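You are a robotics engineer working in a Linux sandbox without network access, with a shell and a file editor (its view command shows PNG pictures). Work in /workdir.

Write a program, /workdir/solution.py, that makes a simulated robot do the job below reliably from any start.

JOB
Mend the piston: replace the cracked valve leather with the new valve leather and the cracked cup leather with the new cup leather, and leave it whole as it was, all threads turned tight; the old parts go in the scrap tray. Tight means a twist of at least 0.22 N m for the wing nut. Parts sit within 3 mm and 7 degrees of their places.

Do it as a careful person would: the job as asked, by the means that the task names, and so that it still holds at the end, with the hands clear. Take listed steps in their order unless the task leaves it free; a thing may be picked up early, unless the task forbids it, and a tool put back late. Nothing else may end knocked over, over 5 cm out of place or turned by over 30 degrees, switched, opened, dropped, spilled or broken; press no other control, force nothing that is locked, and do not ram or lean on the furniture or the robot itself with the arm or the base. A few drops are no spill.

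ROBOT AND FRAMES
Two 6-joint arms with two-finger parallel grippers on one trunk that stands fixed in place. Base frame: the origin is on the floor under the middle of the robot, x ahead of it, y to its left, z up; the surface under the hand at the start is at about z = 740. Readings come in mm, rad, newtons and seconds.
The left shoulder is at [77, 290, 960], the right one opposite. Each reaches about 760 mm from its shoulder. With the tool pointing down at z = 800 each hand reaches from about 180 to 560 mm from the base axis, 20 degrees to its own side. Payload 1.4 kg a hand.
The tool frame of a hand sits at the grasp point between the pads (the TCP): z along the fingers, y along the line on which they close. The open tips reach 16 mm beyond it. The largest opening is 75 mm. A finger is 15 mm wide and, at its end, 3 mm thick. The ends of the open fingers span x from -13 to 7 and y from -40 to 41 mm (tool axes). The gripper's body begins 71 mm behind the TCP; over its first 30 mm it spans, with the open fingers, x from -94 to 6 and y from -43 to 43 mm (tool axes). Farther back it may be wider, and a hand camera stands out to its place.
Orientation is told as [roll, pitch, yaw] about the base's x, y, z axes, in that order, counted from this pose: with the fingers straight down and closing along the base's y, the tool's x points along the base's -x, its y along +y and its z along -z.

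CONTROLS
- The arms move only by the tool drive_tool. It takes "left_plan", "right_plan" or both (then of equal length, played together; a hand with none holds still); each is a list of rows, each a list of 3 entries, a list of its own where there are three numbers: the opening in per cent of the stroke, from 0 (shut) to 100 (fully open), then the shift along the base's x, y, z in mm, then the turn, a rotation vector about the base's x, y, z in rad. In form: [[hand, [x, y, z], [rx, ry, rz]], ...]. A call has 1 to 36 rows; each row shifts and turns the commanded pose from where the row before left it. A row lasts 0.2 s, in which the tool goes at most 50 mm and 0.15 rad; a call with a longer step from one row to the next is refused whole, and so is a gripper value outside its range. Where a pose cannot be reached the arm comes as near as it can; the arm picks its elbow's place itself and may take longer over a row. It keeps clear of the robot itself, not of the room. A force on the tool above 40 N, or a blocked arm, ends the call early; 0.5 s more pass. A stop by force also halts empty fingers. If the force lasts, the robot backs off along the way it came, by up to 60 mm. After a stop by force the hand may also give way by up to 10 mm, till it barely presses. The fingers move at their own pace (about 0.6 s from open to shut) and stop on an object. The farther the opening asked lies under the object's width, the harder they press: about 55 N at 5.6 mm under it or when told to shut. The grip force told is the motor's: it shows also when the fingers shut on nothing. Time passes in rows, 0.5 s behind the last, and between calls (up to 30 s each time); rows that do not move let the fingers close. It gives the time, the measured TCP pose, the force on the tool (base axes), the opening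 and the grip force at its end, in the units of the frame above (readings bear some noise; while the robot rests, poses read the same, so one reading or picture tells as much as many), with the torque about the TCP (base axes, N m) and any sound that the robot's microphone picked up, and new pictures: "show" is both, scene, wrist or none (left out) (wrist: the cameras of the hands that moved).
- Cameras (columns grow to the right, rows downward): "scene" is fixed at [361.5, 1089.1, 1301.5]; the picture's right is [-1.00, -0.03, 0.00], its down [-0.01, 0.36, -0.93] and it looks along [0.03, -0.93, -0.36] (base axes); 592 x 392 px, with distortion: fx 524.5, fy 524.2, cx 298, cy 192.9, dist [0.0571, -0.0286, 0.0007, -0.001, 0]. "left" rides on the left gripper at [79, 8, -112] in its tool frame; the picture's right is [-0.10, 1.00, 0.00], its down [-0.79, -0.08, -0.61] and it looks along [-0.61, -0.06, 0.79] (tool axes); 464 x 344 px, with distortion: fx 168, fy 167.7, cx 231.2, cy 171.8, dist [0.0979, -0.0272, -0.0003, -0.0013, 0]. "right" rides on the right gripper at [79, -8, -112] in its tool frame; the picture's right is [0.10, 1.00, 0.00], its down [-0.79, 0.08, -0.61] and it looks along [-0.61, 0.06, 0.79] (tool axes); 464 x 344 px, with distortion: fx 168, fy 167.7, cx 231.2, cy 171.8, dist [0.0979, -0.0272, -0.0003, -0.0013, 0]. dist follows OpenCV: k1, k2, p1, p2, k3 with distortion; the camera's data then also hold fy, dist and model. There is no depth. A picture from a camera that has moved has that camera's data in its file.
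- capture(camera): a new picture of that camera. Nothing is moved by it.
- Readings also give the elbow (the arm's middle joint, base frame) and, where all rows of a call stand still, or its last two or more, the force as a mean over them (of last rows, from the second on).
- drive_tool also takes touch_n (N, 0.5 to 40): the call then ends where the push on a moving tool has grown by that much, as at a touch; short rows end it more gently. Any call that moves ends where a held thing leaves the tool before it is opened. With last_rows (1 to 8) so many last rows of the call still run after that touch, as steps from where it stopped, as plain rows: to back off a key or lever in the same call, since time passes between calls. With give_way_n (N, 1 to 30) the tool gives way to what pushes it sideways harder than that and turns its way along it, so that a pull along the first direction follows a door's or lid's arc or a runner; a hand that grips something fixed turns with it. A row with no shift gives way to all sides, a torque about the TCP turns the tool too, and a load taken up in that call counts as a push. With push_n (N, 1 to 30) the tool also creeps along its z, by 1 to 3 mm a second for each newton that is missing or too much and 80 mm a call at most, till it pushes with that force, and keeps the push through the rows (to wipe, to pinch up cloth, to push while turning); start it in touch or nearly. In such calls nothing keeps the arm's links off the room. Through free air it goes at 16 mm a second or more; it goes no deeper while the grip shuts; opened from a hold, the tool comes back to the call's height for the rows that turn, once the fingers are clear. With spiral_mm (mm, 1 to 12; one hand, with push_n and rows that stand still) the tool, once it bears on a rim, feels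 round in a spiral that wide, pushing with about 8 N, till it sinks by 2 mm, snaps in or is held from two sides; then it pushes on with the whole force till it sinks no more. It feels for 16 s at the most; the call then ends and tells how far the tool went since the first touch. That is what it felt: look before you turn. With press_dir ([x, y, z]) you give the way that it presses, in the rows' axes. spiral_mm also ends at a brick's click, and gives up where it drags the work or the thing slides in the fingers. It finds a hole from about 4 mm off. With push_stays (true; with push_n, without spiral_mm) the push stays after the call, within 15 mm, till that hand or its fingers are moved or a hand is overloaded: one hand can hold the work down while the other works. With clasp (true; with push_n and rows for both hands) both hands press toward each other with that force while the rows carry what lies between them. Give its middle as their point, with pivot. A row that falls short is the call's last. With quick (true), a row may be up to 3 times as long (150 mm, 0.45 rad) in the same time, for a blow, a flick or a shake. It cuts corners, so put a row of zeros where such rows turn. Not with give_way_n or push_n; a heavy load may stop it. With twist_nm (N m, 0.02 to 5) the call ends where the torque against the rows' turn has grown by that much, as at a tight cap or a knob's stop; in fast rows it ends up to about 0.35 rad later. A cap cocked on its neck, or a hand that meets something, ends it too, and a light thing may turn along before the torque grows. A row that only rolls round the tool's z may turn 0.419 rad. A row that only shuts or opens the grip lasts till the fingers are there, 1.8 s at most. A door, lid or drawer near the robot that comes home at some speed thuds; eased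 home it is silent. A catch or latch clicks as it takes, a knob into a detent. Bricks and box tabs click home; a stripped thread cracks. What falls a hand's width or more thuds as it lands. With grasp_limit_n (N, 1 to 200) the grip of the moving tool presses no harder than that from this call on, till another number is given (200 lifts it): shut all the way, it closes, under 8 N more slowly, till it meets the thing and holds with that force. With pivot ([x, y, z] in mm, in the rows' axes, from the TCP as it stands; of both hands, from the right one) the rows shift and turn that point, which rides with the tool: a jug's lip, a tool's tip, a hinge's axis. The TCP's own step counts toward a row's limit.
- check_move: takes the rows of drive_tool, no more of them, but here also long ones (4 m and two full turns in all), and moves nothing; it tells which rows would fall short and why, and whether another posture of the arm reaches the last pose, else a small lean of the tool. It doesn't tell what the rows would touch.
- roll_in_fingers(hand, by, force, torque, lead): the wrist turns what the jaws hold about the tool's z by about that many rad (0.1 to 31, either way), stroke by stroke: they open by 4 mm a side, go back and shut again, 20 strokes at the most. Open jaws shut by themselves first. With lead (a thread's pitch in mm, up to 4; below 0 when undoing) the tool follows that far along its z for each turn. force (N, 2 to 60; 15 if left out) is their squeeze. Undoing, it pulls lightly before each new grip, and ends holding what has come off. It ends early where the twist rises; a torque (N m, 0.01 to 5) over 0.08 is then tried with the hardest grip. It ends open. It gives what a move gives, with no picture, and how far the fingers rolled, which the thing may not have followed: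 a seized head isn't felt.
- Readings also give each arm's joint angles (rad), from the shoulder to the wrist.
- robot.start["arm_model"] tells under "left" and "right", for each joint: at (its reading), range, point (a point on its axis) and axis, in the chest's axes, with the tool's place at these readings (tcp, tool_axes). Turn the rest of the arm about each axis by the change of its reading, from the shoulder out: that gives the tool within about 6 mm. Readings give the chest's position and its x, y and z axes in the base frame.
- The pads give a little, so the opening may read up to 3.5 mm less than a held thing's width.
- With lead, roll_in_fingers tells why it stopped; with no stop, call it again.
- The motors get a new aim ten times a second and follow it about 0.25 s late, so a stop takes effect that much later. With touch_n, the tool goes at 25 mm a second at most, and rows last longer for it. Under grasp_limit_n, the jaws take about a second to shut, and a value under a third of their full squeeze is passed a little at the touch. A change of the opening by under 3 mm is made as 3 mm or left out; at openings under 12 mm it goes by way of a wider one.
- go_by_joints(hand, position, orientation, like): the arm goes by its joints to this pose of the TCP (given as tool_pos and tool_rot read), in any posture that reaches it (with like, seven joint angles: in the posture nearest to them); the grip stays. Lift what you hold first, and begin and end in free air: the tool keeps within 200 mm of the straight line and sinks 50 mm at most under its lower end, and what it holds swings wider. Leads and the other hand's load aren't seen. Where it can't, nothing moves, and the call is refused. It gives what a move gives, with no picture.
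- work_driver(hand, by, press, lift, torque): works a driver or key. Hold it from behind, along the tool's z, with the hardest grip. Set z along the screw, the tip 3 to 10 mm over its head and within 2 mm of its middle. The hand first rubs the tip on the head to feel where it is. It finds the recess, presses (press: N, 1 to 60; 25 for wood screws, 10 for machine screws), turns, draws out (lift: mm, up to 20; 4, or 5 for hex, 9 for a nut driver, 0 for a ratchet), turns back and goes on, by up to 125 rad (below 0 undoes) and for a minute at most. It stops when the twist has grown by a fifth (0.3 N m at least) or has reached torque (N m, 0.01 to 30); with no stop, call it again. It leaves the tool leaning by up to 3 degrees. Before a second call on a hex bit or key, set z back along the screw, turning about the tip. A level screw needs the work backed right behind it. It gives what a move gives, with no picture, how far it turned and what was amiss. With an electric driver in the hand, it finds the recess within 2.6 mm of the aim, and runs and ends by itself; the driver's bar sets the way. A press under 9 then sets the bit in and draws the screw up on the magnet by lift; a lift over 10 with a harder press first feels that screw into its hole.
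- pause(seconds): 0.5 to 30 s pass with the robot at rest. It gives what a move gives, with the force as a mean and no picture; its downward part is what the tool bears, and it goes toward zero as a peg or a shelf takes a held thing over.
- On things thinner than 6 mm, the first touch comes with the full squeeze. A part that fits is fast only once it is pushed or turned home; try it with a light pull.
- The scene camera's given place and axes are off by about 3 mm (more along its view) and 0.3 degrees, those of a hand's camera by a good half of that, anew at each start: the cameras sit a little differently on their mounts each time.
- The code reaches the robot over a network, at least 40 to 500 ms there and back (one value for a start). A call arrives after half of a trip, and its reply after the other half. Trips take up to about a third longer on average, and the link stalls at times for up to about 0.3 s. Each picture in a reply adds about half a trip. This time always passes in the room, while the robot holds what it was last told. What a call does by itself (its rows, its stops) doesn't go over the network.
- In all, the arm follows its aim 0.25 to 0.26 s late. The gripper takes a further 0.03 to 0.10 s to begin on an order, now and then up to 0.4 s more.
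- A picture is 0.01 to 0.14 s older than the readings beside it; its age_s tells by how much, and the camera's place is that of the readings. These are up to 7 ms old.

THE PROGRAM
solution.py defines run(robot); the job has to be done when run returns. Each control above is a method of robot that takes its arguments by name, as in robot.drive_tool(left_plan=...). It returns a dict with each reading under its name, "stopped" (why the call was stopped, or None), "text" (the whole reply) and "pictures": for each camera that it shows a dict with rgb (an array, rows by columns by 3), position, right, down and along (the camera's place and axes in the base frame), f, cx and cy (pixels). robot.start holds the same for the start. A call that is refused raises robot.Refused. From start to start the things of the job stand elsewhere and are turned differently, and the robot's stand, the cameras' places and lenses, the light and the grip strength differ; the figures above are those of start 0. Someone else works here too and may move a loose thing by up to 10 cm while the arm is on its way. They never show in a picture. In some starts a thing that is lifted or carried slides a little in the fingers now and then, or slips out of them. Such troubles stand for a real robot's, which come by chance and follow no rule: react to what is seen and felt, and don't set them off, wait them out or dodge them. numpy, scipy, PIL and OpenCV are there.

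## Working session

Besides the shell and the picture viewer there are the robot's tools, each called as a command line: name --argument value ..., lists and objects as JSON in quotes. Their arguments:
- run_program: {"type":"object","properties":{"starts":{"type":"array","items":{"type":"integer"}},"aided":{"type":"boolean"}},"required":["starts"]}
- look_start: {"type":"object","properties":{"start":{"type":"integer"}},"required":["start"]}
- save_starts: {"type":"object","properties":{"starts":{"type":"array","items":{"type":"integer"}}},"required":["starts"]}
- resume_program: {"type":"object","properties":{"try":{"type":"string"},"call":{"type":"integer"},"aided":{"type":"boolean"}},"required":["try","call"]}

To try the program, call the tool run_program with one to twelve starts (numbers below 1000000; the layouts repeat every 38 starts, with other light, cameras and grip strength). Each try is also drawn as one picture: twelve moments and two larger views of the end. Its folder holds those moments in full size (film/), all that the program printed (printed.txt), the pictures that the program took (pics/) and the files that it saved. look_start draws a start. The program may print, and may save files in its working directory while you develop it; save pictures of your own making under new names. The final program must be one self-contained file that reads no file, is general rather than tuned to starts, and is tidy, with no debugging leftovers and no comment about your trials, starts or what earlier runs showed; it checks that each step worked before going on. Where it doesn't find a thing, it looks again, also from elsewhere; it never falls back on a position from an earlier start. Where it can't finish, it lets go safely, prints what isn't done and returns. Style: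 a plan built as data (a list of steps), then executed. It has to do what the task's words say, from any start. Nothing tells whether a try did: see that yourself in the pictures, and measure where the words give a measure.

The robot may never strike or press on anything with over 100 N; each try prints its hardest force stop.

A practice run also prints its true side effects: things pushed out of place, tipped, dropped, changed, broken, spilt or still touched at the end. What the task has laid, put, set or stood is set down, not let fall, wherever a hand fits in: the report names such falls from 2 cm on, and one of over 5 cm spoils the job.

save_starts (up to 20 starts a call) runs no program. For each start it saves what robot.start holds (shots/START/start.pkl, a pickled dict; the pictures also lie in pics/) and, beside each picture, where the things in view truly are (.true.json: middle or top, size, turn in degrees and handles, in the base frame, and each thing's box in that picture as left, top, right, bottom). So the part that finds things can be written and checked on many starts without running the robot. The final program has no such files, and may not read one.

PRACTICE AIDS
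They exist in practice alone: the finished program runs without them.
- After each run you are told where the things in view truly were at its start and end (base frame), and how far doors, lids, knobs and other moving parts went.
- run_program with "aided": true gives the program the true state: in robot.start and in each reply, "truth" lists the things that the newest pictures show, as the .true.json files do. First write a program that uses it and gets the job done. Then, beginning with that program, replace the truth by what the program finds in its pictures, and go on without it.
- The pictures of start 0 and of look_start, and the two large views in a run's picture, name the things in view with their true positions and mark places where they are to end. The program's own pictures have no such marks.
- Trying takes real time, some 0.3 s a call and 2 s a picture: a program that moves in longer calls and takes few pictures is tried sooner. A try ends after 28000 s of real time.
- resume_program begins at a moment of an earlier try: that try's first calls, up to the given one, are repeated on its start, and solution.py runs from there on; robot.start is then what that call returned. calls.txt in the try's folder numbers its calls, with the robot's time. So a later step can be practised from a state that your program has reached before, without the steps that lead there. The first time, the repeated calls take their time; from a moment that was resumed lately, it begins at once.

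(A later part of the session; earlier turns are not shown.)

```bash
cd /workdir; cat src/a_geometry.py src/c_things.py
```

```text
"""Mends the pump piston: takes it apart, scraps the cracked leathers and builds it up with the new ones.

The arms' readings are millimetres and degrees off, so the hand cameras locate the hands: outlines of known
things are fitted to the edges in each picture, and a Kalman filter learns each arm's error from these fits.
Lengths are in mm, angles in rad, forces in N.
"""
from dataclasses import dataclass
from functools import cache

import cv2
import numpy as np
from scipy.spatial.transform import Rotation


class Trouble(Exception):
    """A step cannot be finished."""


# ---------------------------------------------------------------- geometry

UP = np.array([0., 0., 1.])
FINGERS_DOWN, UPSIDE_DOWN = np.diag([-1., 1., -1.]), np.diag([1., -1., -1.])
YAWS = np.arange(24) * np.pi / 12
norm = np.linalg.norm


def unit(v):
    return v / (norm(v, axis=-1, keepdims=True) + 1e-12)


def turn(vector):
    return Rotation.from_rotvec(vector).as_matrix()


def turn_vector(matrix):
    return Rotation.from_matrix(matrix).as_rotvec()


def wrap(angle, period=2 * np.pi):
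    return (angle + period / 2) % period - period / 2


def grip_axes(yaw, pitch):
    """Tool axes with the fingers closing level and pointing down, their tips swung by pitch towards yaw."""
    return turn(yaw * UP) @ turn([0, -pitch, 0]) @ FINGERS_DOWN


class Pose:
    """A place p and axes R. pose @ other chains poses, pose(points) moves points, pose + v shifts it."""

    def __init__(self, p, R=None):
        self.p = np.array(p, float)
        self.R = np.eye(3) if R is None else R

    def __call__(self, points):
        return np.asarray(points, float) @ self.R.T + self.p

    def __matmul__(self, other):
        return Pose(self(other.p), self.R @ other.R)

    def __add__(self, shift):
        return Pose(self.p + shift, self.R)

    def inverse(self):
        return Pose(-self.p @ self.R, self.R.T)

    def nudged(self, twist):
        return Pose(self.p + twist[:3], turn(twist[3:]) @ self.R)

    def twist_to(self, other):
        return np.r_[other.p - self.p, turn_vector(other.R @ self.R.T)]

    def swung(self, pivot, vector):
        """This pose turned by a rotation vector about a point."""
        rotation = turn(vector)
        return Pose(pivot + rotation @ (self.p - pivot), rotation @ self.R)

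    @property
    def yaw(self):
        return np.arctan2(-self.R[0, 1], self.R[1, 1])

    @property
    def tilt(self):
        return np.arccos(np.clip(self.R[2, 2], -1, 1))


class Kinematics:
    """Forward and inverse kinematics of one arm, from robot.start["arm_model"]."""
    JOINTS = [0, 1, 3, 4, 5, 6]

    def __init__(self, model, chest):
        self.at = np.array(model["at"])[self.JOINTS]
        self.low, self.high = np.array(model["range"])[self.JOINTS].T
        self.points = np.array(model["point"])[self.JOINTS] + chest
        self.axes = unit(np.array(model["axis"])[self.JOINTS])
        self.skews = np.array([np.cross(np.eye(3), axis) for axis in self.axes])
        self.tool = Pose(np.array(model["tcp"]) + chest, turn(turn_vector(np.array(model["tool_axes"]).T)))
        wrist = self.points[5] + self.axes[5] * ((self.points[4] - self.points[5]) @ self.axes[5])
        self.wrist = self.tool.inverse()(wrist)
        self.lengths = norm(np.diff([*self.points[1:4], wrist], axis=0), axis=1)
        self.rest = self.posture(self.tool)[0]
        self.senses = np.sign(self.posture(self.forward(self.at + .01)[0])[0] - self.rest)

    def forward(self, angles):
        """The tool's pose and Jacobian."""
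        link, axes, points = Pose([0, 0, 0]), [], []
        for angle, point, axis, skew in zip(angles - self.at, self.points, self.axes, self.skews):
            axes.append(link.R @ axis)
            points.append(link(point))
            rotation = np.eye(3) + np.sin(angle) * skew + (1 - np.cos(angle)) * skew @ skew
            link = link @ Pose(point - rotation @ point, rotation)
        tool = link @ self.tool
        return tool, np.c_[np.cross(axes, tool.p - np.array(points)), axes].T

    def posture(self, pose):
        """Joint angles, but for their zeros and senses, and by how much the arm could stretch farther."""
        wrist = pose(self.wrist)
        bearing = self.bearing(wrist)
        nod, lean, roll = Rotation.from_matrix(turn(-bearing * UP) @ pose.R @ FINGERS_DOWN).as_euler("YXZ")
        upper, fore, hand = self.lengths
        out = norm((wrist - self.points[0])[:2]) - norm((self.points[1] - self.points[0])[:2]) + hand * np.sin(nod)
        up = wrist[2] - self.points[1, 2] + hand * np.cos(nod)
        elbow = np.arccos(np.clip((out ** 2 + up ** 2 - upper ** 2 - fore ** 2) / (2 * upper * fore), -1, 1))
        shoulder = np.arctan2(out, up) - np.arctan2(fore * np.sin(elbow), upper + fore * np.cos(elbow))
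        angles = np.array([bearing, shoulder, elbow, nod - shoulder - elbow, lean, roll])
        return angles, upper + fore - np.hypot(out, up)

    def inverse(self, pose):
        """The joint angles for a pose, and roughly how many mm are left to the limits of reach."""
        angles, stretch = self.posture(pose)
        angles = self.at + self.senses * wrap(angles - self.rest)
        return angles, min(stretch, 200 * np.minimum(angles - self.low, self.high - angles).min())

    def nearest(self, pose):
        """Joint angles well inside their ranges that come near to a pose."""
        angles = self.inverse(pose)[0]
        angles[2] = max(angles[2], self.at[2] - self.rest[2] + .25)
        return np.clip(angles, self.low + .03, self.high - .03)

    def bearing(self, point):
        """The direction in which the arm reaches out to a point."""
        x, y = point[:2] - self.points[0, :2]
        return np.arctan2(y, x)



# ---------------------------------------------------------------- the things of the job

TABLE = 740.
SEARCH_AHEAD, SEARCH_ASIDE = (170., 760.), 470.
ROD_TOP, THREAD_PITCH = 71., 1.5
PEGS = [(x, y) for x in (-42, 42) for y in (-85, 0, 85)]


class Thing:
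    """Something on the table. Its pose is that of the middle of its underside; sure tells whether it holds.

    Its bulk is made of DRUMS (x, y, radius, foot, top) and SLABS (x, y, half length, half width, top).
    """
    DRUMS = SLABS = ()
    pose = None
    sure = False

    def cylinders(self):
        """Its round pieces in the base frame: (x, y, radius, foot, top)."""
        return [(*self.pose([x, y, 0])[:2], radius, TABLE + foot, TABLE + top)
                for x, y, radius, foot, top in self.DRUMS]

    def blocks(self):
        """Its bulk seen from above, in the base frame: (x, y, top, yaw, half length, half width, radius)."""
        return ([(x, y, top, 0, 0, 0, radius) for x, y, radius, _, top in self.cylinders()]
                + [(*self.pose([x, y, top]), self.pose.yaw, *halves, 0) for x, y, *halves, top in self.SLABS])


class Stand(Thing):
    name, plan_view, blur = "piston's stand", frame(36, 50, 4, GREEN), 7.
    FOOT, TOP = frame(35.8, 49.8, .6, GREEN), frame(35.8, 49.8, 4, GREEN)
    DRUMS, SLABS = [(0, 0, 23, 0, 24), (0, 0, 15, 24, 29), (0, 0, 5, 30, ROD_TOP + 3)], [(0, 0, 36, 50, 5)]
    SCREWS = [ring(4.3, 5.6, STEEL, 10, (x, y)) for x in (-26, 26) for y in (-40, 40)]

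    def outline(self, eye):
        edges = Edges.join([silhouette(self.FOOT, self.TOP, eye)] + self.SCREWS)
        return edges[~behind_drums(edges.point, eye, [(0, 0, 22, 8, 30), (0, 0, 30, 36, 60)])]


class Tray(Thing):
    name, plan_view, blur = "scrap tray", frame(66, 88, 14, RED, 14), 9.
    FOOT, TOP = frame(58.8, 84.2, 3, RED, 14), frame(58.8, 84.2, 28, RED, 14)
    FLOOR = 4.
    SLABS = [(0, 0, 60, 85, FLOOR), (56.5, 0, 3.5, 85, 28), (-56.5, 0, 3.5, 85, 28),
             (0, 81.5, 60, 3.5, 28), (0, -81.5, 60, 3.5, 28)]

    def outline(self, eye):
        return silhouette(self.FOOT, self.TOP, eye)

    def hides(self, points, eye):
        """Which points lie behind its walls."""
        rays = eye - points
        at_rim = points + rays * np.clip((TABLE + 28 - points[:, 2:]) / (rays[:, 2:] + 1e-9), 0, 1)
        inside = np.all(abs(self.pose.inverse()([points, at_rim])[..., :2]) < (57, 82.5), -1)
        return inside[0] != inside[1]

    def holds(self, part):
        return bool(np.all(abs(self.pose.inverse()(part.middle)) < (45, 70, 26)))


class Board(Thing):
    name, plan_view, blur = "peg board", frame(84, 126, 6, RUDDY), 5.
    FOOT, TOP = frame(82, 125, 1, RUDDY, count=28), frame(82, 125, 10, RUDDY, count=28)
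    DRUMS, SLABS = [(x, y, *size) for x, y in PEGS for size in ((13, 10, 30), (4, 31, 38))], [(0, 0, 82, 125, 10)]
    PEG_ENDS = [Edges.join([ring(13, z, PALE, 14, peg) for peg in PEGS]) for z in (10, 30)]

    def outline(self, eye):
        edges = silhouette(self.FOOT, self.TOP, eye)
        edges = edges[~behind_drums(edges.point, eye, np.add(self.DRUMS, (0, 0, 3, 0, 0)))]
        pegs = silhouette(*self.PEG_ENDS, eye)
        return Edges.join([edges, pegs[unit(eye - pegs.point)[:, 2] > .45]])


def attitudes(tilts, yaws):
    return [turn(yaw * UP) @ turn([tilt, 0, 0]) for tilt in tilts for yaw in yaws]


@dataclass
class Grip:
    """Where the fingers take a part: its width there, that place's height on it, and how far they reach below."""
    width: float
    height: float
    depth: float


class Part(Thing):
    """A round part of the piston, with layer parts under it. Its hole begins bore above its underside.

    Put on the rod, its underside comes to rest at loose_level; in its final place it is at level.
    """
    bore = home_yaw = squash = 0.
    UPRIGHT, TUMBLED = attitudes([0], [0]), attitudes([np.pi], [0]) + attitudes((.6, np.pi / 2), YAWS[::2])
    SIDED, STABLE_TILTS = True, (0, np.pi / 2, np.pi)

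    def __init__(self, name, contrast):
        self.name, self.contrast = name, contrast
        self.corners = np.concatenate(self.SOLIDS)
        self.radius, self.height = norm(self.corners[:, :2], axis=1).max(), self.corners[:, 2].max()
        self.plan_view = ring(self.radius, self.height / 2, contrast)

    @property
    def middle(self):
        return self.pose(self.height / 2 * UP)

    def resting(self, place, axes):
        """Its pose with these axes when it rests on a level surface, its middle over the place."""
        middle = axes[:, 2] * (self.height / 2, self.height / 2, 0)
        return Pose(place - middle - (self.corners @ axes[2]).min() * UP, axes)

    def settled(self, pose, terrain):
        """The poses near this one in which it rests on a level surface by itself."""
        hinge, middle = unit(np.cross(UP, pose.R[:, 2])), pose(self.height / 2 * UP)
        floor = np.median(terrain.height(middle + ring(9, 0, ANY, 9).point, 0))
        return [self.resting(np.r_[middle[:2], floor], turn(hinge * (tilt - pose.tilt)) @ pose.R)
                for tilt in self.STABLE_TILTS if abs(tilt - pose.tilt) < .3]

    def perched(self):
        """Poses, in the stand's frame, in which it hangs askew on the rod's end."""
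        return [Pose(ROD_TOP * UP, turn(yaw * UP)) @ Pose([6, 0, -3], turn([0, .5, 0])) @ Pose(-self.bore * UP, axes)
                for yaw in YAWS[::3] for axes in self.UPRIGHT[::2]]

    def solids(self, eye):
        return self.SOLIDS

    def outline(self, eye):
        marks = self.TOP_MARKS if eye[2] > self.height else self.UNDER_MARKS
        return Edges.join([hull_outline(self.solids(eye), eye, self.contrast)] + marks)

    def cylinders(self):
        heights = self.pose(self.corners)[:, 2]
        return [(*self.middle[:2], self.radius, heights.min(), heights.max())]

    def grips(self):
        """The ways to take it as it lies: a grip and the hand's yaw."""
        lean = np.arctan2(self.pose.R[1, 2], self.pose.R[0, 2]) if np.sin(self.pose.tilt) > .3 else 0
        return [(self.GRIP, lean + yaw) for yaw in YAWS]


class ValveLeather(Part):
    layer, level, loose_level, squeeze = 0, 30., 30., 25.
    TUMBLED, SIDED, STABLE_TILTS = attitudes([.7], YAWS[::2]), False, [0]
    SOLIDS = [turned((24, 0), (24, 4))]
    TOP_MARKS, UNDER_MARKS = [ring(5.4, 4, ANY, 10)], [ring(5.4, 0, ANY, 10)]
    GRIP = Grip(48, 2, 6)

    def outline(self, eye):
        """Seen edge-on it is a mere line, which any straight edge would match."""
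        edges = super().outline(eye)
        return edges if abs(unit(eye)[2]) > .23 else edges[:0]


class CupLeather(Part):
    layer, level, loose_level, squeeze, bore = 2, 41.5, 41.5, 14., 10.5
    SOLIDS = [turned((28.5, 0), (28.5, 11.5), (27.6, 13.6), (25.5, 14.5))]
    FROM_BELOW = turned((26, 0), (28.5, 11.5), (27.6, 13.6), (25.5, 14.5))
    TOP_MARKS, UNDER_MARKS = [ring(5.4, 14.5, ANY, 14)], [ring(5.4, 10.5, ANY, 10), ring(25.5, 0, SHADED, 30)]
    GRIP = Grip(57, 8, 5)

    def solids(self, eye):
        """From below its rounded lip shows. The fingers press its skirt in, across the camera's line of sight."""
        corners, across = self.corners if eye[2] > 0 else self.FROM_BELOW, unit(np.cross(UP, eye))
        dent = corners @ across * self.squash / self.GRIP.width * (1 - corners[:, 2] / self.height)
        return [corners - np.outer(dent, across)]


class Seat(Part):
    layer, level, loose_level, squeeze = 1, 34., 34., 40.
    SOLIDS = [turned((24.5, .3), (24.5, 16), (23, 18))]
    TOP_MARKS = [ring(21, 18, SHADED, 30), ring(8.5, 18, STEEL, 14), ring(5.3, 18, SHADED, 10)]
    UNDER_MARKS = [ring(5.3, 0, SHADED, 14)]
    GRIP = Grip(49, 9, 4.5)


class WingNut(Part):
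    layer, level, loose_level, squeeze = 3, 56., 65., 200.
    UPRIGHT, TUMBLED = attitudes([0], YAWS[:12]), attitudes((.9, 2.29), YAWS)
    STABLE_TILTS = 0, 2.29
    WING = np.array([(x, y, z) for x, z in ((8, 3), (19.6, 6.5), (24, 15), (22, 24), (17.7, 22.6), (8, 14))
                     for y in (-2.3, 2.3)])
    SOLIDS = [turned((21.1, 0), (21.1, 3)), turned((8.9, 3), (8.9, 12.7)), WING, WING * (-1, 1, 1)]
    TOP_MARKS, UNDER_MARKS = [ring(8.9, 12.7, ANY, 14), ring(5.5, 12.7, SHADED, 12)], [ring(5.5, 0, SHADED, 14)]
    GRIP, HUB = Grip(42, 1.5, 5), Grip(17.5, 11.5, 2.8)

    def outline(self, eye):
        wings = hull_outline(self.SOLIDS[2:], eye, ANY)
        return Edges.join([super().outline(eye), wings[(abs(wings.point[:, 0]) > 10) & (eye[2] > self.height)]])

    def grips(self):
        wings = np.arctan2(self.pose.R[1, 0], self.pose.R[0, 0])
        by_hub = [(self.HUB, wings), (self.HUB, wings + np.pi)] if self.pose.tilt < .9 else []
        return by_hub + (super().grips() if self.pose.tilt > .25 else [])


class Terrain:
    """The heights of things on the table."""

    def __init__(self, things):
        self.blocks = np.array([(0, 0, TABLE, 0, 0, 0, 1e4)] + [block for thing in things for block in thing.blocks()])
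        drums = [drum for thing in things for drum in thing.cylinders()]
        self.screens = np.reshape(drums, (-1, 5)) + (0, 0, 1.5, 0, -.5)

    def height(self, points, margin):
        """The top of the highest thing within margin of each point."""
        x, y, top, yaw, half_length, half_width, radius = self.blocks.T
        offset = (points[..., :1] - x + 1j * (points[..., 1:2] - y)) * np.exp(-1j * yaw)
        gap = np.hypot(np.maximum(abs(offset.real) - half_length, 0), np.maximum(abs(offset.imag) - half_width, 0))
        return np.where(gap <= radius + margin, top, 0).max(-1)

    def headroom(self, points, margin):
        return (points[..., 2] - self.height(points, margin)).min()
```

```bash
cd /workdir; cat src/f_plan.py src/e_arm.py
```

```text
# ---------------------------------------------------------------- choosing how to take and put a part

BODY_FRONT, TABLE_BACK = 175., 570.
EASY_PITCHES = (.15, .3, .45, .6, .75)
ALL_PITCHES = np.arange(-.7, .95, .1)
# At a greater pitch the hand camera sees a held part too flat to tell where its hole is.
STEEPEST_THREADING = .66


def strain(arm, pose, terrain, points, lift=50.):
    """How awkward a pose is for an arm: infinite where it is out of reach or the hand's points would hit something."""
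    points = pose(points)
    if points[:, 0].min() < BODY_FRONT or terrain.headroom(points, 2) < -.2:
        return np.inf
    spare = min(arm.spare(pose), arm.spare(pose + lift * UP))
    if spare < 4:
        return np.inf
    cramped = sum(terrain.headroom(points, margin) < -.2 for margin in (4, 7, 11))
    swing, pitch = wrap(pose.yaw - arm.kinematics.bearing(pose.p)), np.arcsin(-pose.R[2, 0])
    return (12 / spare + .7 * cramped + .3 * swing ** 2 + 2 * (pitch - .3) ** 2
            + max(points[:, 0].max() - TABLE_BACK, 0) / 100)


def pinch(point, yaw, pitch, depth, roll=0.):
    """The tool's pose when its pads close on a point and its tips reach depth below that."""
    axes = turn(roll * np.array([np.cos(yaw), np.sin(yaw), 0])) @ grip_axes(yaw, pitch)
    from_tip = (depth - 4 * abs(np.sin(pitch))) / (np.cos(pitch) + .375 * np.sin(pitch))
    return Pose(point - axes @ (2 - .375 * from_tip, 0, 16 - from_tip), axes)


def vantage(arm, spot, height, swing=0.):
    """A pose from which the hand camera sees a spot on the table."""
    bearing = arm.kinematics.bearing(np.array(spot))
    for back in np.arange(0, 900, 10):
        place = np.r_[spot[:2], TABLE + height] - back * height / 150 * np.array([np.cos(bearing), np.sin(bearing), 0])
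        pose = Pose(np.maximum(place, (300, -np.inf, 0)), grip_axes(bearing + swing, min(.1 + back / 200, .65)))
        if arm.spare(pose) > 15 and place[0] < TABLE_BACK - 30:
            break
    return pose


@dataclass
class Taking:
    """A way to take a part. work_out sets its pose and cost by where things are now."""
    arm: Arm
    part: Part
    grip: Grip
    yaw: float
    pitch: float
    slack: float

    def work_out(self, terrain):
        self.grip, yaw = min(self.part.grips(), key=lambda way: abs(wrap(way[1] - self.yaw)) + (way[0] != self.grip))
        self.opening = min(self.grip.width + self.slack, Arm.STROKE)
        point, axis = self.part.pose(self.grip.height * UP), self.part.pose.R[:, 2]
        roll = np.arctan((np.sin(yaw) * axis[0] - np.cos(yaw) * axis[1]) / np.copysign(abs(axis[2]) + .01, axis[2]))
        points = hand_points(self.grip.width, self.opening)
        self.pose = pinch(point, yaw, self.pitch, self.grip.depth, roll)
        lack = np.clip(1.5 - terrain.headroom(self.pose(points), 2), 0, self.grip.depth - 1.3)
        self.pose = pinch(point, yaw, self.pitch, self.grip.depth - lack, roll)
        self.cost = np.inf if abs(roll) > .32 else strain(self.arm, self.pose, terrain, points)
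        self.cost += .3 * lack + 3 * abs(roll) + 8 / self.slack
        return self


@dataclass
class Spot:
    """A place for a part's middle to rest over, in the frame of a landmark."""
    landmark: Thing
    point: np.ndarray
    cost: float = 0.
    on_rod: bool = False


@dataclass
class Putting:
    """A way to put a part on a spot, turned to axes. work_out sets its pose and cost by where things are now."""
    arm: Arm
    part: Part
    width: float
    hold: Pose
    spot: Spot
    axes: np.ndarray

    def work_out(self, terrain):
        hold = self.arm.hold or self.hold
        resting = self.spot.landmark.pose @ self.part.resting(self.spot.point, self.axes) @ hold.inverse()
        self.opening = min(self.width + 11, Arm.STROKE)
        points = hand_points(self.width, self.opening)
        lack = np.clip(1 - terrain.headroom(resting(points), 2), 0, 3 if self.spot.on_rod else 12)
        self.pose = resting + lack * UP
        self.cost = strain(self.arm, self.pose, terrain, points) + .2 * lack + self.spot.cost
        return self


def cheapest(ways):
    return min((way for way in ways if way.cost < np.inf), key=lambda way: way.cost, default=None)


def rod_spots(scene, part):
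    return [Spot(scene.stand, part.loose_level * UP, on_rod=True)]


def tray_spots(scene, part):
    """Places towards the tray's ends, on its floor or else on what lies there."""
    points = np.array([(x, y, 0.) for x in (-14, 14) for y in (-40, -31, 31, 40)])
    points[:, 2] = scene.terrain(part).height(scene.tray.pose(points), part.radius + 2) - TABLE
    return [Spot(scene.tray, point, 3. * (point[2] > Tray.FLOOR + 1)) for point in points]


def table_spots(scene, part):
    """Free places on the table between the robot and the stand, where both arms reach."""
    points = np.array([(x, y, TABLE) for x in range(310, 411, 20) for y in range(-200, 201, 20)])
    points = points[scene.terrain(part).height(points, part.radius + 24) == TABLE]
    costs = norm(points[:, :2] - (370, scene.stand.pose.p[1] / 2), axis=1) / 100
    return [Spot(scene.stand, scene.stand.pose.inverse()(points[k]), costs[k]) for k in np.argsort(costs)[:12:2]]


def plan_putting(arm, part, width, hold, spots, terrain):
    """The easiest way to put a part on one of the spots, or None.

    It goes on the rod upright and in the tray with either side up. On the table it goes as nearly upright as may
    be; one that is upside down is stood on its edge, to be righted from there with a new grip.
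    """
    scrap = any(isinstance(spot.landmark, Tray) for spot in spots)
    flat = UPSIDE_DOWN if scrap and hold.R[2, 2] > 0 else np.eye(3)
    ways = [Putting(arm, part, width, hold, spot, turn((part.home_yaw + yaw) * UP) @ flat).work_out(terrain)
            for spot in spots for yaw in YAWS]
    if any(spot.on_rod for spot in spots):
        for way in ways[::12]:
            way.cost -= .5
        return cheapest(ways) if hold.R[2, 2] < -np.cos(STEEPEST_THREADING) else None
    merits = {pitch: (grip_axes(0, pitch) @ hold.R)[2, 2] for pitch in ALL_PITCHES}
    on_edge = wrap(np.arctan2(-hold.R[2, 2], hold.R[0, 2]), np.pi)
    merits[on_edge] = .4
    for pitch in sorted(merits, key=merits.get, reverse=True):
        if cheapest(ways):
            break
        ways = [Putting(arm, part, width, hold, spot, grip_axes(yaw, pitch) @ hold.R).work_out(terrain)
                for spot in spots for yaw in YAWS[::2]]
    return cheapest(ways)


def plan_taking(arms, part, spots, terrain, thorough):
    """The way to take a part from which it is put on one of the spots most easily, or None."""
    pitches = np.arange(-.7, .9, .04) if thorough else ALL_PITCHES if part.pose.tilt > .5 else EASY_PITCHES
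    ways = [Taking(arm, part, grip, yaw, pitch, slack).work_out(terrain) for arm in arms for grip, yaw in part.grips()
            for pitch in pitches for slack in ((10, 6) if thorough else (18, 10))]
    sequels, chosen = {}, None
    for way in sorted(ways, key=lambda way: way.cost):
        if way.cost >= (chosen.cost if chosen else np.inf):
            break
        hold = way.pose.inverse() @ part.pose
        kind = way.arm, *np.round(hold.R[:, 2] * 8)
        if kind not in sequels:
            putting = plan_putting(way.arm, part, way.grip.width, hold, spots, terrain)
            sequels[kind] = putting.cost + 12 * Pose(UP, putting.axes).tilt if putting else np.inf
        way.cost += sequels[kind]
        chosen = cheapest(filter(None, [chosen, way]))
    return chosen


def stroke_pose(arm, hub, yaw, pitch):
    """The tool's pose on the nut's hub. Where the arm is too short for it, the hand leans a little to the shoulder."""
    pose = pinch(hub, yaw, pitch, WingNut.HUB.depth)
    lean = np.clip((10 - arm.spare(pose)) / 250, 0, .06)
    return pose.swung(hub, turn(arm.kinematics.bearing(hub) * UP) @ (0, -lean, 0))


def plan_strokes(arms, nut, terrain):
    """The arm, pitch and middle yaw with which the nut is turned by half turns most easily."""
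    hub, points = nut.pose(nut.HUB.height * UP), hand_points(nut.HUB.width, NutTurner.OPENING)

    def cost(way):
        arm, pitch, middle = way
        poses = [stroke_pose(arm, hub, middle + swing, pitch) for swing in np.linspace(-1.65, 1.65, 7)]
        return sum(strain(arm, pose, terrain, points, 15) + 60 * abs(pose.R[2, 1]) for pose in poses)

    chosen = min(((arm, pitch, arm.kinematics.bearing(hub) + swing) for arm in arms
                  for pitch in (.2, .25, .3, .4, .5) for swing in (-.25, -.1, 0, .1, .25)), key=cost)
    if cost(chosen) == np.inf:
        raise Trouble("no arm can turn the wing nut")
    return chosen

# ---------------------------------------------------------------- moving the arms

class Link:
    """The robot's controls, with the newest readings kept."""

    def __init__(self, robot):
        self.robot = robot
        self.readings = robot.start

    def call(self, control, **arguments):
        try:
            reply = getattr(self.robot, control)(**arguments)
        except self.robot.Refused as refusal:
            raise Trouble(f"the robot refused {control}: {refusal}") from refusal
        if "left_tool_pos" in reply:
            self.readings = reply
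        return reply


@cache
def hand_points(*openings):
    """Points on the fingers at these openings, and round the hand's body and camera, in the tool frame."""
    points = [(x, y, z) for x in (-100, -72, -44, -16, 16) for y in (-70, -42, -14, 14, 42, 70) for z in (-58, -110)]
    points += [(79 + 32 * np.sin(slope), y, -112 + 32 * np.cos(slope)) for slope in (0, .7, 1.4) for y in (-30, 0, 30)]
    for z in (16, 12, 6, -2, -12, -24, -36, -48):
        near, far = 7 + .065 * (16 - z), -3 - .75 * (16 - z)
        thickness = np.interp(-z, [-16, 18, 38, 48], [2.5, 6.5, 13.3, 20])
        section = [(near, 0), (near, thickness), ((near + far) / 2, .7 * thickness), (far, 0), (far, 2.5)]
        points += [(x, side * (opening / 2 + y), z) for x, y in section for opening in openings for side in (-1, 1)]
    return np.array(points)


class Arm:
    """One arm. Poses given to it and by it are true ones: its learnt error is allowed for."""
    STROKE = 75.
    TREMOR = np.array([.008, .014, -.019, .018, .014, .014])

    def __init__(self, link, scene, side):
        self.link, self.scene, self.side = link, scene, side
        self.sign = 1 if side == "left" else -1
        start = link.robot.start
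        self.kinematics = Kinematics(start["arm_model"][side], np.array(start["chest position"]))
        picture = start["pictures"][side]
        axes = turn(turn_vector(np.array([picture["right"], picture["down"], picture["along"]]).T))
        self.mount = self.reading.inverse() @ Pose(picture["position"], axes)
        self.opening = self.STROKE
        self.command = self.reading
        self.gain, self.settled_angles = 1., self.angles
        self.calibrated = self.hold_known = False
        self.grasp = self.hold = self.clasped = self.clasped_higher = None

    def read(self, name):
        return np.array(self.link.readings[f"{self.side}_{name}"], float)

    @property
    def reading(self):
        return Pose(self.read("tool_pos"), Rotation.from_euler("xyz", self.read("tool_rot")).as_matrix() @ FINGERS_DOWN)

    @property
    def angles(self):
        return self.read("joint angles")[Kinematics.JOINTS]

    @property
    def width(self):
        return float(self.read("grip_width"))

    @property
    def loaded(self):
        """Whether the part that was taken is still between the fingers."""
        return bool(self.hold) and self.width > .55 * self.clasped.width

    @property
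    def pose(self):
        return self.reading.nudged(self.scene.error(self, self.angles))

    def aim(self, pose):
        """What the readings must be for the tool to be truly at this pose."""
        return pose.nudged(-self.scene.error(self, self.kinematics.inverse(pose)[0]))

    def spare(self, pose):
        """How far inside the arm's reach a pose is."""
        return self.kinematics.inverse(self.aim(pose))[1]

    def rows(self, twists):
        opening = 100 * self.opening / self.STROKE
        return {self.side + "_plan": [[opening, twist[:3].tolist(), twist[3:].tolist()] for twist in twists]}

    def drive(self, twists, **options):
        """Runs rows of shifts and turns; returns why they ended early, or None."""
        for first in range(0, len(twists), 36):
            before, batch = self.angles, twists[first:first + 36]
            reply = self.link.call("drive_tool", **self.rows(batch), **options)
            self.scene.fade(self, norm(self.angles - before))
            ended = reply["stopped"] or next((f"{key}: {reply[key]}" for key in reply if "out of reach" in key), None)
            if ended:
                self.command, self.gain = self.reading, 3.
                return ended
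            for twist in batch:
                self.command = self.command.nudged(twist)
        return None

    def follow(self, poses, pace=30., spin=.14, shake=False, rest=0, **options):
        """Goes through the poses at pace mm a row; returns why the move ended early, or None.

        A small shake of the joints keeps their friction from holding the tool off its way; over the rest rows
        at the end it dies away.
        """
        twists, last = [], self.command
        for aim in map(self.aim, poses):
            twist = last.twist_to(aim)
            count = int(max(norm(twist[:3]) / pace, norm(twist[3:]) / (.06 if shake else spin))) + 1
            twists += [twist / count] * count
            last = aim
        sway = np.r_[[.6 * shake] * len(twists), np.linspace(.6 if shake else 1, 0, rest)]
        sway = np.diff(np.r_[0, sway[:-1] * (-1) ** np.arange(len(sway) - 1), 0])
        tremor = self.kinematics.forward(self.kinematics.inverse(last)[0])[1] @ self.TREMOR
        if spin > .15:
            options["quick"] = True
        return self.drive(np.r_[twists, np.zeros((rest, 6))] + sway[:, None] * tremor, **options)

    def go(self, *poses, **manner):
        ended = self.follow(poses, **manner)
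        if self.hold and not self.loaded:
            raise Trouble(f"the {self.scene.in_hand.name} slipped out of the fingers")
        if ended:
            raise Trouble(f"the {self.side} arm was held up ({ended})")

    def bulk(self):
        """Points on the hand and its load, in the tool frame."""
        if self.hold:
            corners = self.scene.in_hand.corners[::3]
            return np.r_[hand_points(round(self.width)), self.hold(corners), self.hold(corners * (.4, .4, 1))]
        return hand_points(round(self.width), round(self.opening))

    def above(self, pose):
        """The pose, raised till the hand and its load are well clear of everything."""
        return pose + max(15 - self.scene.terrain().headroom(pose(self.bulk()), 14), 0) * UP

    def rise(self):
        self.go(self.above(self.pose), pace=3, shake=True, rest=3)

    def travel(self, goal):
        """Goes to the free air over a pose: up as far as need be, across by the joints, and down."""
        kinematics, terrain, bulk = self.kinematics, self.scene.terrain(), self.bulk()
        start, goal = self.pose, self.above(goal)
        for height in max(start.p[2], goal.p[2]) + np.arange(0, 130, 8):
            first, last = (kinematics.nearest(self.aim(end + (height - end.p[2]) * UP)) for end in (start, goal))
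            way = [kinematics.forward(angles)[0].nudged(self.scene.error(self, angles))
                   for angles in np.linspace(first, last, int(norm((last - first) * (18, 12, 9, 3, 6, 7.5))) + 2)]
            if all(terrain.headroom(pose(bulk), 14) > 12 for pose in way):
                break
        self.go(*way, goal)

    def settle(self, pose, within=1.5):
        """Brings the tool to rest at a pose in free air, and learns how far off its command it comes to lie."""
        for _ in range(4):
            self.go(pose, pace=8, rest=13)
            doubt = self.gain + .1 + 3 * norm(self.angles - self.settled_angles)
            self.gain, self.settled_angles = doubt / (doubt + 1), self.angles
            miss = self.command.twist_to(self.reading)
            self.command = self.command.nudged(self.gain * miss)
            if norm(miss * (1, 1, 1, 30, 30, 10)) < within:
                return

    def lower(self, pose, leeway):
        """Goes gently down to a pose, and checks that nothing has held the tool up by more than leeway."""
        self.go(pose, pace=3, shake=True, rest=6)
        if self.reading.p[2] - self.command.p[2] > leeway:
            raise Trouble(f"the {self.side} hand does not go down to its place")

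    def grip(self, opening, force=200):
        """Moves the fingers and waits till they stand."""
        self.opening = opening
        for _ in range(4):
            self.drive(np.zeros((1, 6)), grasp_limit_n=force)
            if abs(self.width - opening) < 3 or self.read("grip_force") > 3:
                return

    def clasp(self, part, grip, pose):
        """Shuts the fingers on a part, the tool having been sent to this pose."""
        self.grip(0, part.squeeze)
        self.clasped, self.clasped_higher = grip, self.pose.p[2] - pose.p[2]
        if not -9 < self.width - grip.width < 5:
            raise Trouble(f"the fingers did not close on the {part.name}")

    def take_over(self, part, pose):
        """Lifts a part that was clasped from this pose, and looks how it is held."""
        self.grasp = pose + self.clasped_higher * UP
        self.hold, self.scene.in_hand = self.grasp.inverse() @ part.pose, part
        self.hold_known, part.squash = False, max(self.clasped.width - self.width, 0)
        self.scene.on_rod.pop(part, None)
        self.rise()
        self.look()

    def let_go(self, opening):
        """Opens the fingers and draws the hand up. What it held has to be looked for."""
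        part = self.scene.in_hand
        if part:
            part.pose, part.sure, part.squash = self.pose @ self.hold, False, 0.
            if not self.loaded:
                floor = self.scene.terrain().height(part.pose.p, 15)
                part.pose = Pose([*part.pose.p[:2], floor], turn(part.pose.yaw * UP))
        self.hold = self.scene.in_hand = None
        self.grip(min(opening, self.STROKE))
        self.rise()
        self.grip(self.STROKE)

    def look(self):
        """Takes a picture, and by it locates the hand, its load and the things in view."""
        picture = self.link.call("capture", camera=self.side)["pictures"][self.side]
        if not self.calibrated and not self.hold:
            self.calibrate(View(picture, self.mount, self.width))
        view = View(picture, self.mount, self.width)
        if self.hold:
            self.check_hold(view)
        self.scene.locate(self, view)
        self.scene.review(view)
        return view

    def calibrate(self, view):
        """Finds how the camera sits on the hand from where the fingers show."""
        fingers = finger_outline(self.width)
        fit = fit_outline([view], lambda pose, eye: fingers, Pose([0, 0, 0]), [2.5] * 3 + [.002] * 3, (8, 5, 3, 2), 0)
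        if fit.agreement > .6:
            self.mount, self.calibrated = fit.pose.inverse() @ self.mount, True

    def check_hold(self, view):
        """Finds how a part sits in the fingers: as it was taken, unless it has plainly slid down or tipped."""
        part, view.eye = self.scene.in_hand, self.grasp @ self.mount
        outline, before = self.scene.outline(part), self.grasp @ self.hold
        fit = fit_outline([view], outline, before, Scene.SLID if self.hold_known else Scene.SNUG)
        tipped = fit_outline([view], outline, fit.pose, Scene.LOOSE)
        if tipped.agreement > max(fit.agreement + .27, .6):
            fit = tipped
        view.agreements[part] = fit.agreement
        moved = norm(before.twist_to(fit.pose) * (1, 1, 1, 20, 20, 0)) > 1.5
        if fit.agreement > (SURE if self.hold_known else SEEN) and (moved or not self.hold_known):
            self.hold = self.grasp.inverse() @ fit.pose
            self.hold_known |= fit.agreement > SURE + .1
```

```bash
cd /workdir; cat src/g_job.py
```

```text
# ---------------------------------------------------------------- the job

class NutTurner:
    """Turns the wing nut on the rod by its hub, half a turn a stroke. Turning to the left undoes it."""
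    OPENING = 62.
    TIGHT = .3

    def __init__(self, arm, pitch, middle, nut):
        self.arm, self.pitch, self.middle, self.nut, self.scene = arm, pitch, middle, nut, arm.scene
        self.level, self.yaw = self.scene.on_rod[nut].p[2], middle
        arm.opening = self.OPENING
        arm.travel(self.pose(middle, self.level))
        self.inspect(nut.UPRIGHT)
        arm.travel(self.pose(middle, self.level))

    def pose(self, yaw, level):
        return stroke_pose(self.arm, self.scene.stand.pose((level + self.nut.HUB.height) * UP), yaw, self.pitch)

    def inspect(self, attitudes):
        """Looks how the wings stand, and whether the nut is as high as its turns say."""
        fit = self.scene.fit_on_rod(self.nut, [self.arm.look()], self.level, attitudes)
        if fit.agreement < SEEN + .1:
            self.nut.sure = False
            del self.scene.on_rod[self.nut]
            raise Trouble("the wing nut does not show on the rod")
        seen = self.scene.stand.pose.inverse() @ fit.pose
        self.level = np.clip(self.level, seen.p[2] - 1.5, seen.p[2] + 1.5)
        self.scene.mount(self.nut, self.level, seen.yaw)

    def swing(self, yaw, rise=0., press=0., spin=.3, **options):
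        """Swings the hand round the rod; returns why it ended early, or None."""
        count = int(abs(yaw - self.yaw) / (spin - .01)) + 2
        way = np.linspace((self.yaw, self.level - press), (yaw, self.level - press + rise), count)[1:]
        ended = self.arm.follow([self.pose(*station) for station in way], spin=spin, **options)
        self.yaw = self.middle + wrap(self.arm.pose.yaw - self.middle) if ended else yaw
        if ended and "torque grew" not in ended:
            raise Trouble(f"the hand was held up at the wing nut ({ended})")
        return ended

    def seize(self, sense):
        """Takes the hub anew, as far back as a stroke in this sense can begin."""
        def start():
            return self.middle + wrap(self.nut.pose.yaw - self.middle + .15 * sense, np.pi) - .15 * sense

        self.arm.grip(self.OPENING)
        self.swing(start())
        self.inspect([self.scene.on_rod[self.nut].R])
        if abs(start() - self.yaw) > .3:
            self.swing(start())
        self.yaw = start()
        self.arm.settle(self.pose(self.yaw, self.level), 2)
        self.arm.clasp(self.nut, self.nut.HUB, self.pose(self.yaw, self.level))

    def turn_to(self, yaw, **manner):
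        begun = self.yaw
        ended = self.swing(yaw, (yaw - begun) * THREAD_PITCH / (2 * np.pi), **manner)
        self.level = np.clip(self.level + (self.yaw - begun) * THREAD_PITCH / (2 * np.pi), self.nut.level,
                             self.nut.loose_level)
        self.scene.mount(self.nut, self.level, self.yaw - self.scene.stand.pose.yaw)
        return ended

    def undo(self):
        """Turns the nut till a light pull shows it free of the thread; it stays in the fingers."""
        for _ in range(22):
            self.seize(1)
            self.turn_to(self.middle + np.pi / 2)
            if self.level > self.nut.loose_level - 1:
                height = self.arm.pose.p[2]
                self.arm.follow([self.pose(self.yaw, self.level + 14)], pace=1.5, shake=True, rest=4)
                if self.arm.pose.p[2] > height + 6 or self.arm.width < 8:
                    self.arm.take_over(self.nut, self.pose(self.yaw, self.level))
                    return
                self.arm.go(self.pose(self.yaw, self.level))
        raise Trouble("the wing nut does not come off")

    def twist(self):
        return self.arm.read("wrist_torque")[2]

    def tighten(self):
        """Runs the nut down and turns it on in small steps till it bears the twist; tells whether it did."""
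        running = []
        for _ in range(24):
            self.seize(-1)
            starting, ending = self.level > self.nut.loose_level - 1.4, self.level < self.nut.level + 2.4
            stopped = self.turn_to(self.middle - np.pi / 2, press=3 * starting, spin=.14 if starting or ending else .3,
                                   twist_nm=self.TIGHT)
            idle = max(np.median(running), .05) if running else .12
            if not stopped and self.twist() < idle + .12:
                running.append(self.twist())
                continue
            borne = 0
            for yaw in np.arange(self.yaw - .025, max(self.yaw - .9, self.middle - 1.72), -.025):
                self.turn_to(yaw, spin=.14)
                borne += self.twist() > idle + self.TIGHT
                if borne == 3 or self.twist() > idle + 1.6 * self.TIGHT:
                    self.arm.grip(self.OPENING)
                    self.arm.rise()
                    self.inspect(self.nut.UPRIGHT)
                    return self.level < self.nut.level + 1.5
        return False


class Mender:
    """The robot's skills for this job. One arm works at a time, while the other waits at its side."""
    LOOKOUTS = [(400, 150), (400, -150), (300, 0), (520, 0), (500, 280), (500, -280), (300, 300), (300, -300),
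                (640, 140), (640, -140), (420, 480), (420, -480), (330, 640), (330, -640)]

    def __init__(self, robot):
        self.nut, self.seat = WingNut("wing nut", BRASS), Seat("valve seat", BRASS)
        self.old_cup, self.new_cup = CupLeather("cracked cup leather", GREY), CupLeather("new cup leather", TAN)
        self.old_valve = ValveLeather("cracked valve leather", GREY)
        self.new_valve = ValveLeather("new valve leather", TAN)
        self.scene = Scene([self.nut, self.seat, self.old_cup, self.old_valve, self.new_cup, self.new_valve])
        for part in (self.old_valve, self.seat, self.old_cup, self.nut):
            self.scene.mount(part, part.level)
        link = Link(robot)
        self.arms = [Arm(link, self.scene, side) for side in ("left", "right")]
        self.at_work = list(self.arms)

    def use(self, arm):
        """Sends every arm but this one to wait at its side."""
        for other in [other for other in self.at_work if other is not arm]:
            other.opening = Arm.STROKE
            other.travel(Pose([290, other.sign * 420, 960], grip_axes(other.sign * .4, 0)))
        self.at_work = [arm] if arm else []
        return arm

    def glance(self, arm):
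        """Takes a picture and searches it for the landmarks that are missing."""
        view = arm.look()
        for mark in self.scene.landmarks:
            if not mark.sure and self.scene.discover(mark, view):
                self.scene.locate(arm, view)
        return view

    def look_at(self, spot, height, swing=0., arm=None):
        arm = self.use(arm or min(self.arms, key=lambda arm: self.remoteness(arm, spot)))
        arm.travel(vantage(arm, spot, height, swing))
        return self.glance(arm)

    def search(self, spot, height):
        """Looks at a spot from three sides, and searches these pictures for whatever is missing."""
        views = [self.look_at(spot, height, swing) for swing in (-.9, 0, .9)]
        for part in self.scene.parts:
            if not part.sure:
                self.scene.seek(part, views)

    def remoteness(self, arm, spot):
        return 0 if arm.hold else norm(arm.kinematics.points[0, :2] - spot[:2]) + 150 * (arm not in self.at_work)

    def survey(self):
        """Finds the stand with each hand's camera, and looks at it from several sides to learn that arm's error."""
        for arm in self.arms:
            spots = [spot for spot in self.LOOKOUTS if spot[1] * arm.sign >= 0]
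            if not any(self.look_at(spot, 230, arm=arm).agreements.get(self.scene.stand, 0) > SURE for spot in spots):
                raise Trouble("the piston is nowhere to be seen")
            for swing in (-.7, .7):
                self.look_at(self.scene.stand.pose.p, 140, swing, arm)
        for thing in (self.scene.tray, self.new_valve, self.new_cup):
            self.find(thing)
        return True

    def find(self, thing):
        """Looks closely where a thing was or seems to be, and all over the table, till it is plainly seen."""
        last = thing.pose.p[:2] if thing.pose else np.array(self.LOOKOUTS[0])
        lookouts, tried = sorted(self.LOOKOUTS, key=lambda spot: norm(last - spot)), []
        while not thing.sure:
            if thing.pose and len(tried) < 3 and all(norm(thing.pose.p - place) > .5 for place in tried):
                tried.append(thing.pose.p)
                self.search(thing.pose.p, 110)
            elif lookouts:
                tried = tried[-2:]
                self.search(lookouts.pop(0), 170)
            else:
                raise Trouble(f"the {thing.name} is nowhere to be seen")

    def confirm(self, way, thing, leeway):
        """Looks again at the thing that a way of taking or putting goes by; returns the corrected pose of the tool."""
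        planned = way.pose
        self.glance(way.arm)
        if not thing.sure:
            raise Trouble(f"the {thing.name} is no longer where it was")
        shift = norm(way.work_out(self.scene.terrain(way.part)).pose.p - planned.p)
        if shift > (leeway if way.cost < np.inf else 4):
            raise Trouble(f"the way chosen for the {way.part.name} no longer fits")
        return way.pose

    def take(self, taking):
        arm, part = self.use(taking.arm), taking.part
        arm.opening = taking.opening
        arm.travel(taking.pose)
        arm.settle(arm.above(self.confirm(taking, part, 25)), 2)
        arm.lower(taking.pose, 6)
        arm.lower(self.confirm(taking, part, 6), 5)
        arm.clasp(part, taking.grip, taking.pose)
        arm.take_over(part, taking.pose)

    def put(self, arm, places):
        """Puts what an arm holds on one of the places, lets go and looks how it lies."""
        part, terrain = self.scene.in_hand, self.scene.terrain()
        putting = plan_putting(arm, part, arm.clasped.width, arm.hold, places(self.scene, part), terrain)
        if not putting:
            raise Trouble(f"the {part.name} cannot be put down as it is held")
        arm.travel(putting.pose)
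        arm.settle(arm.above(self.confirm(putting, putting.spot.landmark, 25)), 3)
        if putting.spot.on_rod:
            self.thread(putting)
        else:
            arm.lower(putting.pose + -1.5 * UP, 11)
        arm.let_go(putting.opening)
        self.scene.verify(part, self.glance(arm))
        self.find(part)

    def thread(self, putting):
        """Slips a held part down the rod. Where its hole misses the rod's end, it is lifted and aimed a little aside.

        The aims spiral outward, most widely along the camera's line of sight. They fall a little short, since the
        soft arm stretches when the part bears on the rod.
        """
        arm, part = putting.arm, putting.part
        entry = ROD_TOP - part.bore - part.loose_level
        short = turn(arm.kinematics.bearing(putting.pose.p) * UP) @ (-1, 0, 0)
        for peck in range(30):
            arm.go(putting.pose + (entry + 7) * UP, pace=3, shake=True, rest=4)
            spread = np.sqrt(peck) * np.array([1.15 * np.cos(2.4 * peck), .6 * np.sin(2.4 * peck), 0])
            aside = short + turn(putting.pose.yaw * UP) @ (spread + (.5, 0, 0))
            mouth = self.confirm(putting, self.scene.stand, 25) + entry * UP + aside
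            arm.settle(mouth + 5 * UP, 1)
            arm.go(mouth + -8 * UP, pace=1, shake=True, rest=6)
            arm.look()
            if part.pose(part.bore * UP)[2] < TABLE + ROD_TOP - 3.7:
                arm.lower(putting.work_out(self.scene.terrain()).pose + -1.5 * UP + aside / 2, 6.5)
                return
        raise Trouble(f"the {part.name} does not go on the rod")

    def bring(self, part, places):
        """Brings a part to one of the places or, if no arm can do that at once, to where that will be easier."""
        for thing in self.scene.others(part):
            if not thing.sure:
                self.search(thing.pose.p, 150)
        self.find(part)
        terrain = self.scene.terrain(part)
        for goal, thorough in ((places, False), (table_spots, False), (table_spots, True)):
            taking = plan_taking(self.arms, part, goal(self.scene, part), terrain, thorough)
            if taking:
                self.take(taking)
                self.put(taking.arm, goal)
                return
        part.sure = part in self.scene.on_rod
        raise Trouble(f"no hand can get at the {part.name}")

    def recover(self):
        """Draws the hands up after trouble, and sets down what they still hold."""
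        for arm in self.at_work:
            if arm.loaded:
                arm.rise()
                self.put(arm, table_spots)
            elif arm.hold or arm.opening < 8:
                arm.let_go(max(arm.width + 12, 30))
            else:
                arm.rise()

    def give_up(self):
        """Sets down what is held and draws the hands clear, as far as that can be done."""
        for action in (self.recover, self.recover, self.withdraw):
            try:
                action()
            except Trouble as trouble:
                print(f"While letting go: {trouble}.")

    def nut_turner(self):
        arm, pitch, middle = plan_strokes(self.arms, self.nut, self.scene.terrain(self.nut))
        return NutTurner(self.use(arm), pitch, middle, self.nut)

    # The steps of the plan. Each tells whether its aim is met, and is called again till it is.

    def lay_aside(self, part):
        self.find(part)
        if part is self.nut and part in self.scene.on_rod:
            turner = self.nut_turner()
            part.home_yaw = self.scene.on_rod[part].yaw
            turner.undo()
            self.put(turner.arm, table_spots)
        elif not self.lies_aside(part):
            self.bring(part, table_spots)
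        return self.lies_aside(part)

    def lies_aside(self, part):
        return norm((part.middle - self.scene.stand.pose.p)[:2]) > 55 and part.pose.tilt < .5

    def scrap(self, part):
        self.find(part)
        self.find(self.scene.tray)
        if not self.scene.tray.holds(part):
            self.bring(part, tray_spots)
        return self.scene.tray.holds(part)

    def fit(self, part):
        self.find(part)
        if part not in self.scene.on_rod:
            self.bring(part, rod_spots)
        return part in self.scene.on_rod

    def tighten(self):
        return self.fit(self.nut) and self.nut_turner().tighten()

    def check_scrap(self, *parts):
        self.look_at(self.scene.tray.pose.p, 130)
        return all([self.scrap(part) for part in parts])

    def withdraw(self):
        self.use(None)
        return True


@dataclass
class Step:
    aim: str
    skill: object
    parts: tuple = ()


def make_plan(mender):
    return [
        Step("find the piston, the new leathers and the scrap tray", mender.survey),
        Step("take off the wing nut", mender.lay_aside, (mender.nut,)),
        Step("put the cracked cup leather in the scrap tray", mender.scrap, (mender.old_cup,)),
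        Step("take off the valve seat", mender.lay_aside, (mender.seat,)),
        Step("put the cracked valve leather in the scrap tray", mender.scrap, (mender.old_valve,)),
        Step("put the new valve leather on the rod", mender.fit, (mender.new_valve,)),
        Step("put the valve seat back", mender.fit, (mender.seat,)),
        Step("put the new cup leather on the rod", mender.fit, (mender.new_cup,)),
        Step("put the wing nut back", mender.fit, (mender.nut,)),
        Step("turn the wing nut tight", mender.tighten),
        Step("see that the cracked leathers lie in the tray", mender.check_scrap, (mender.old_cup, mender.old_valve)),
        Step("draw the hands clear", mender.withdraw),
    ]


def carry_out(mender, step):
    """Tries a step till it has worked; tells whether it did."""
    troubled = False
    for _ in range(9):
        try:
            if troubled:
                mender.recover()
            troubled = False
            if step.skill(*step.parts):
                return True
        except Trouble as trouble:
            print(f"While trying to {step.aim}: {trouble}.")
            troubled = True
    return False


def run(robot):
    mender = Mender(robot)
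    plan = make_plan(mender)
    while plan and carry_out(mender, plan[0]):
        plan.pop(0)
    if plan:
        mender.give_up()
        print("Not done: " + "; ".join(step.aim for step in plan) + ".")
    else:
        print("The piston is mended.")
```

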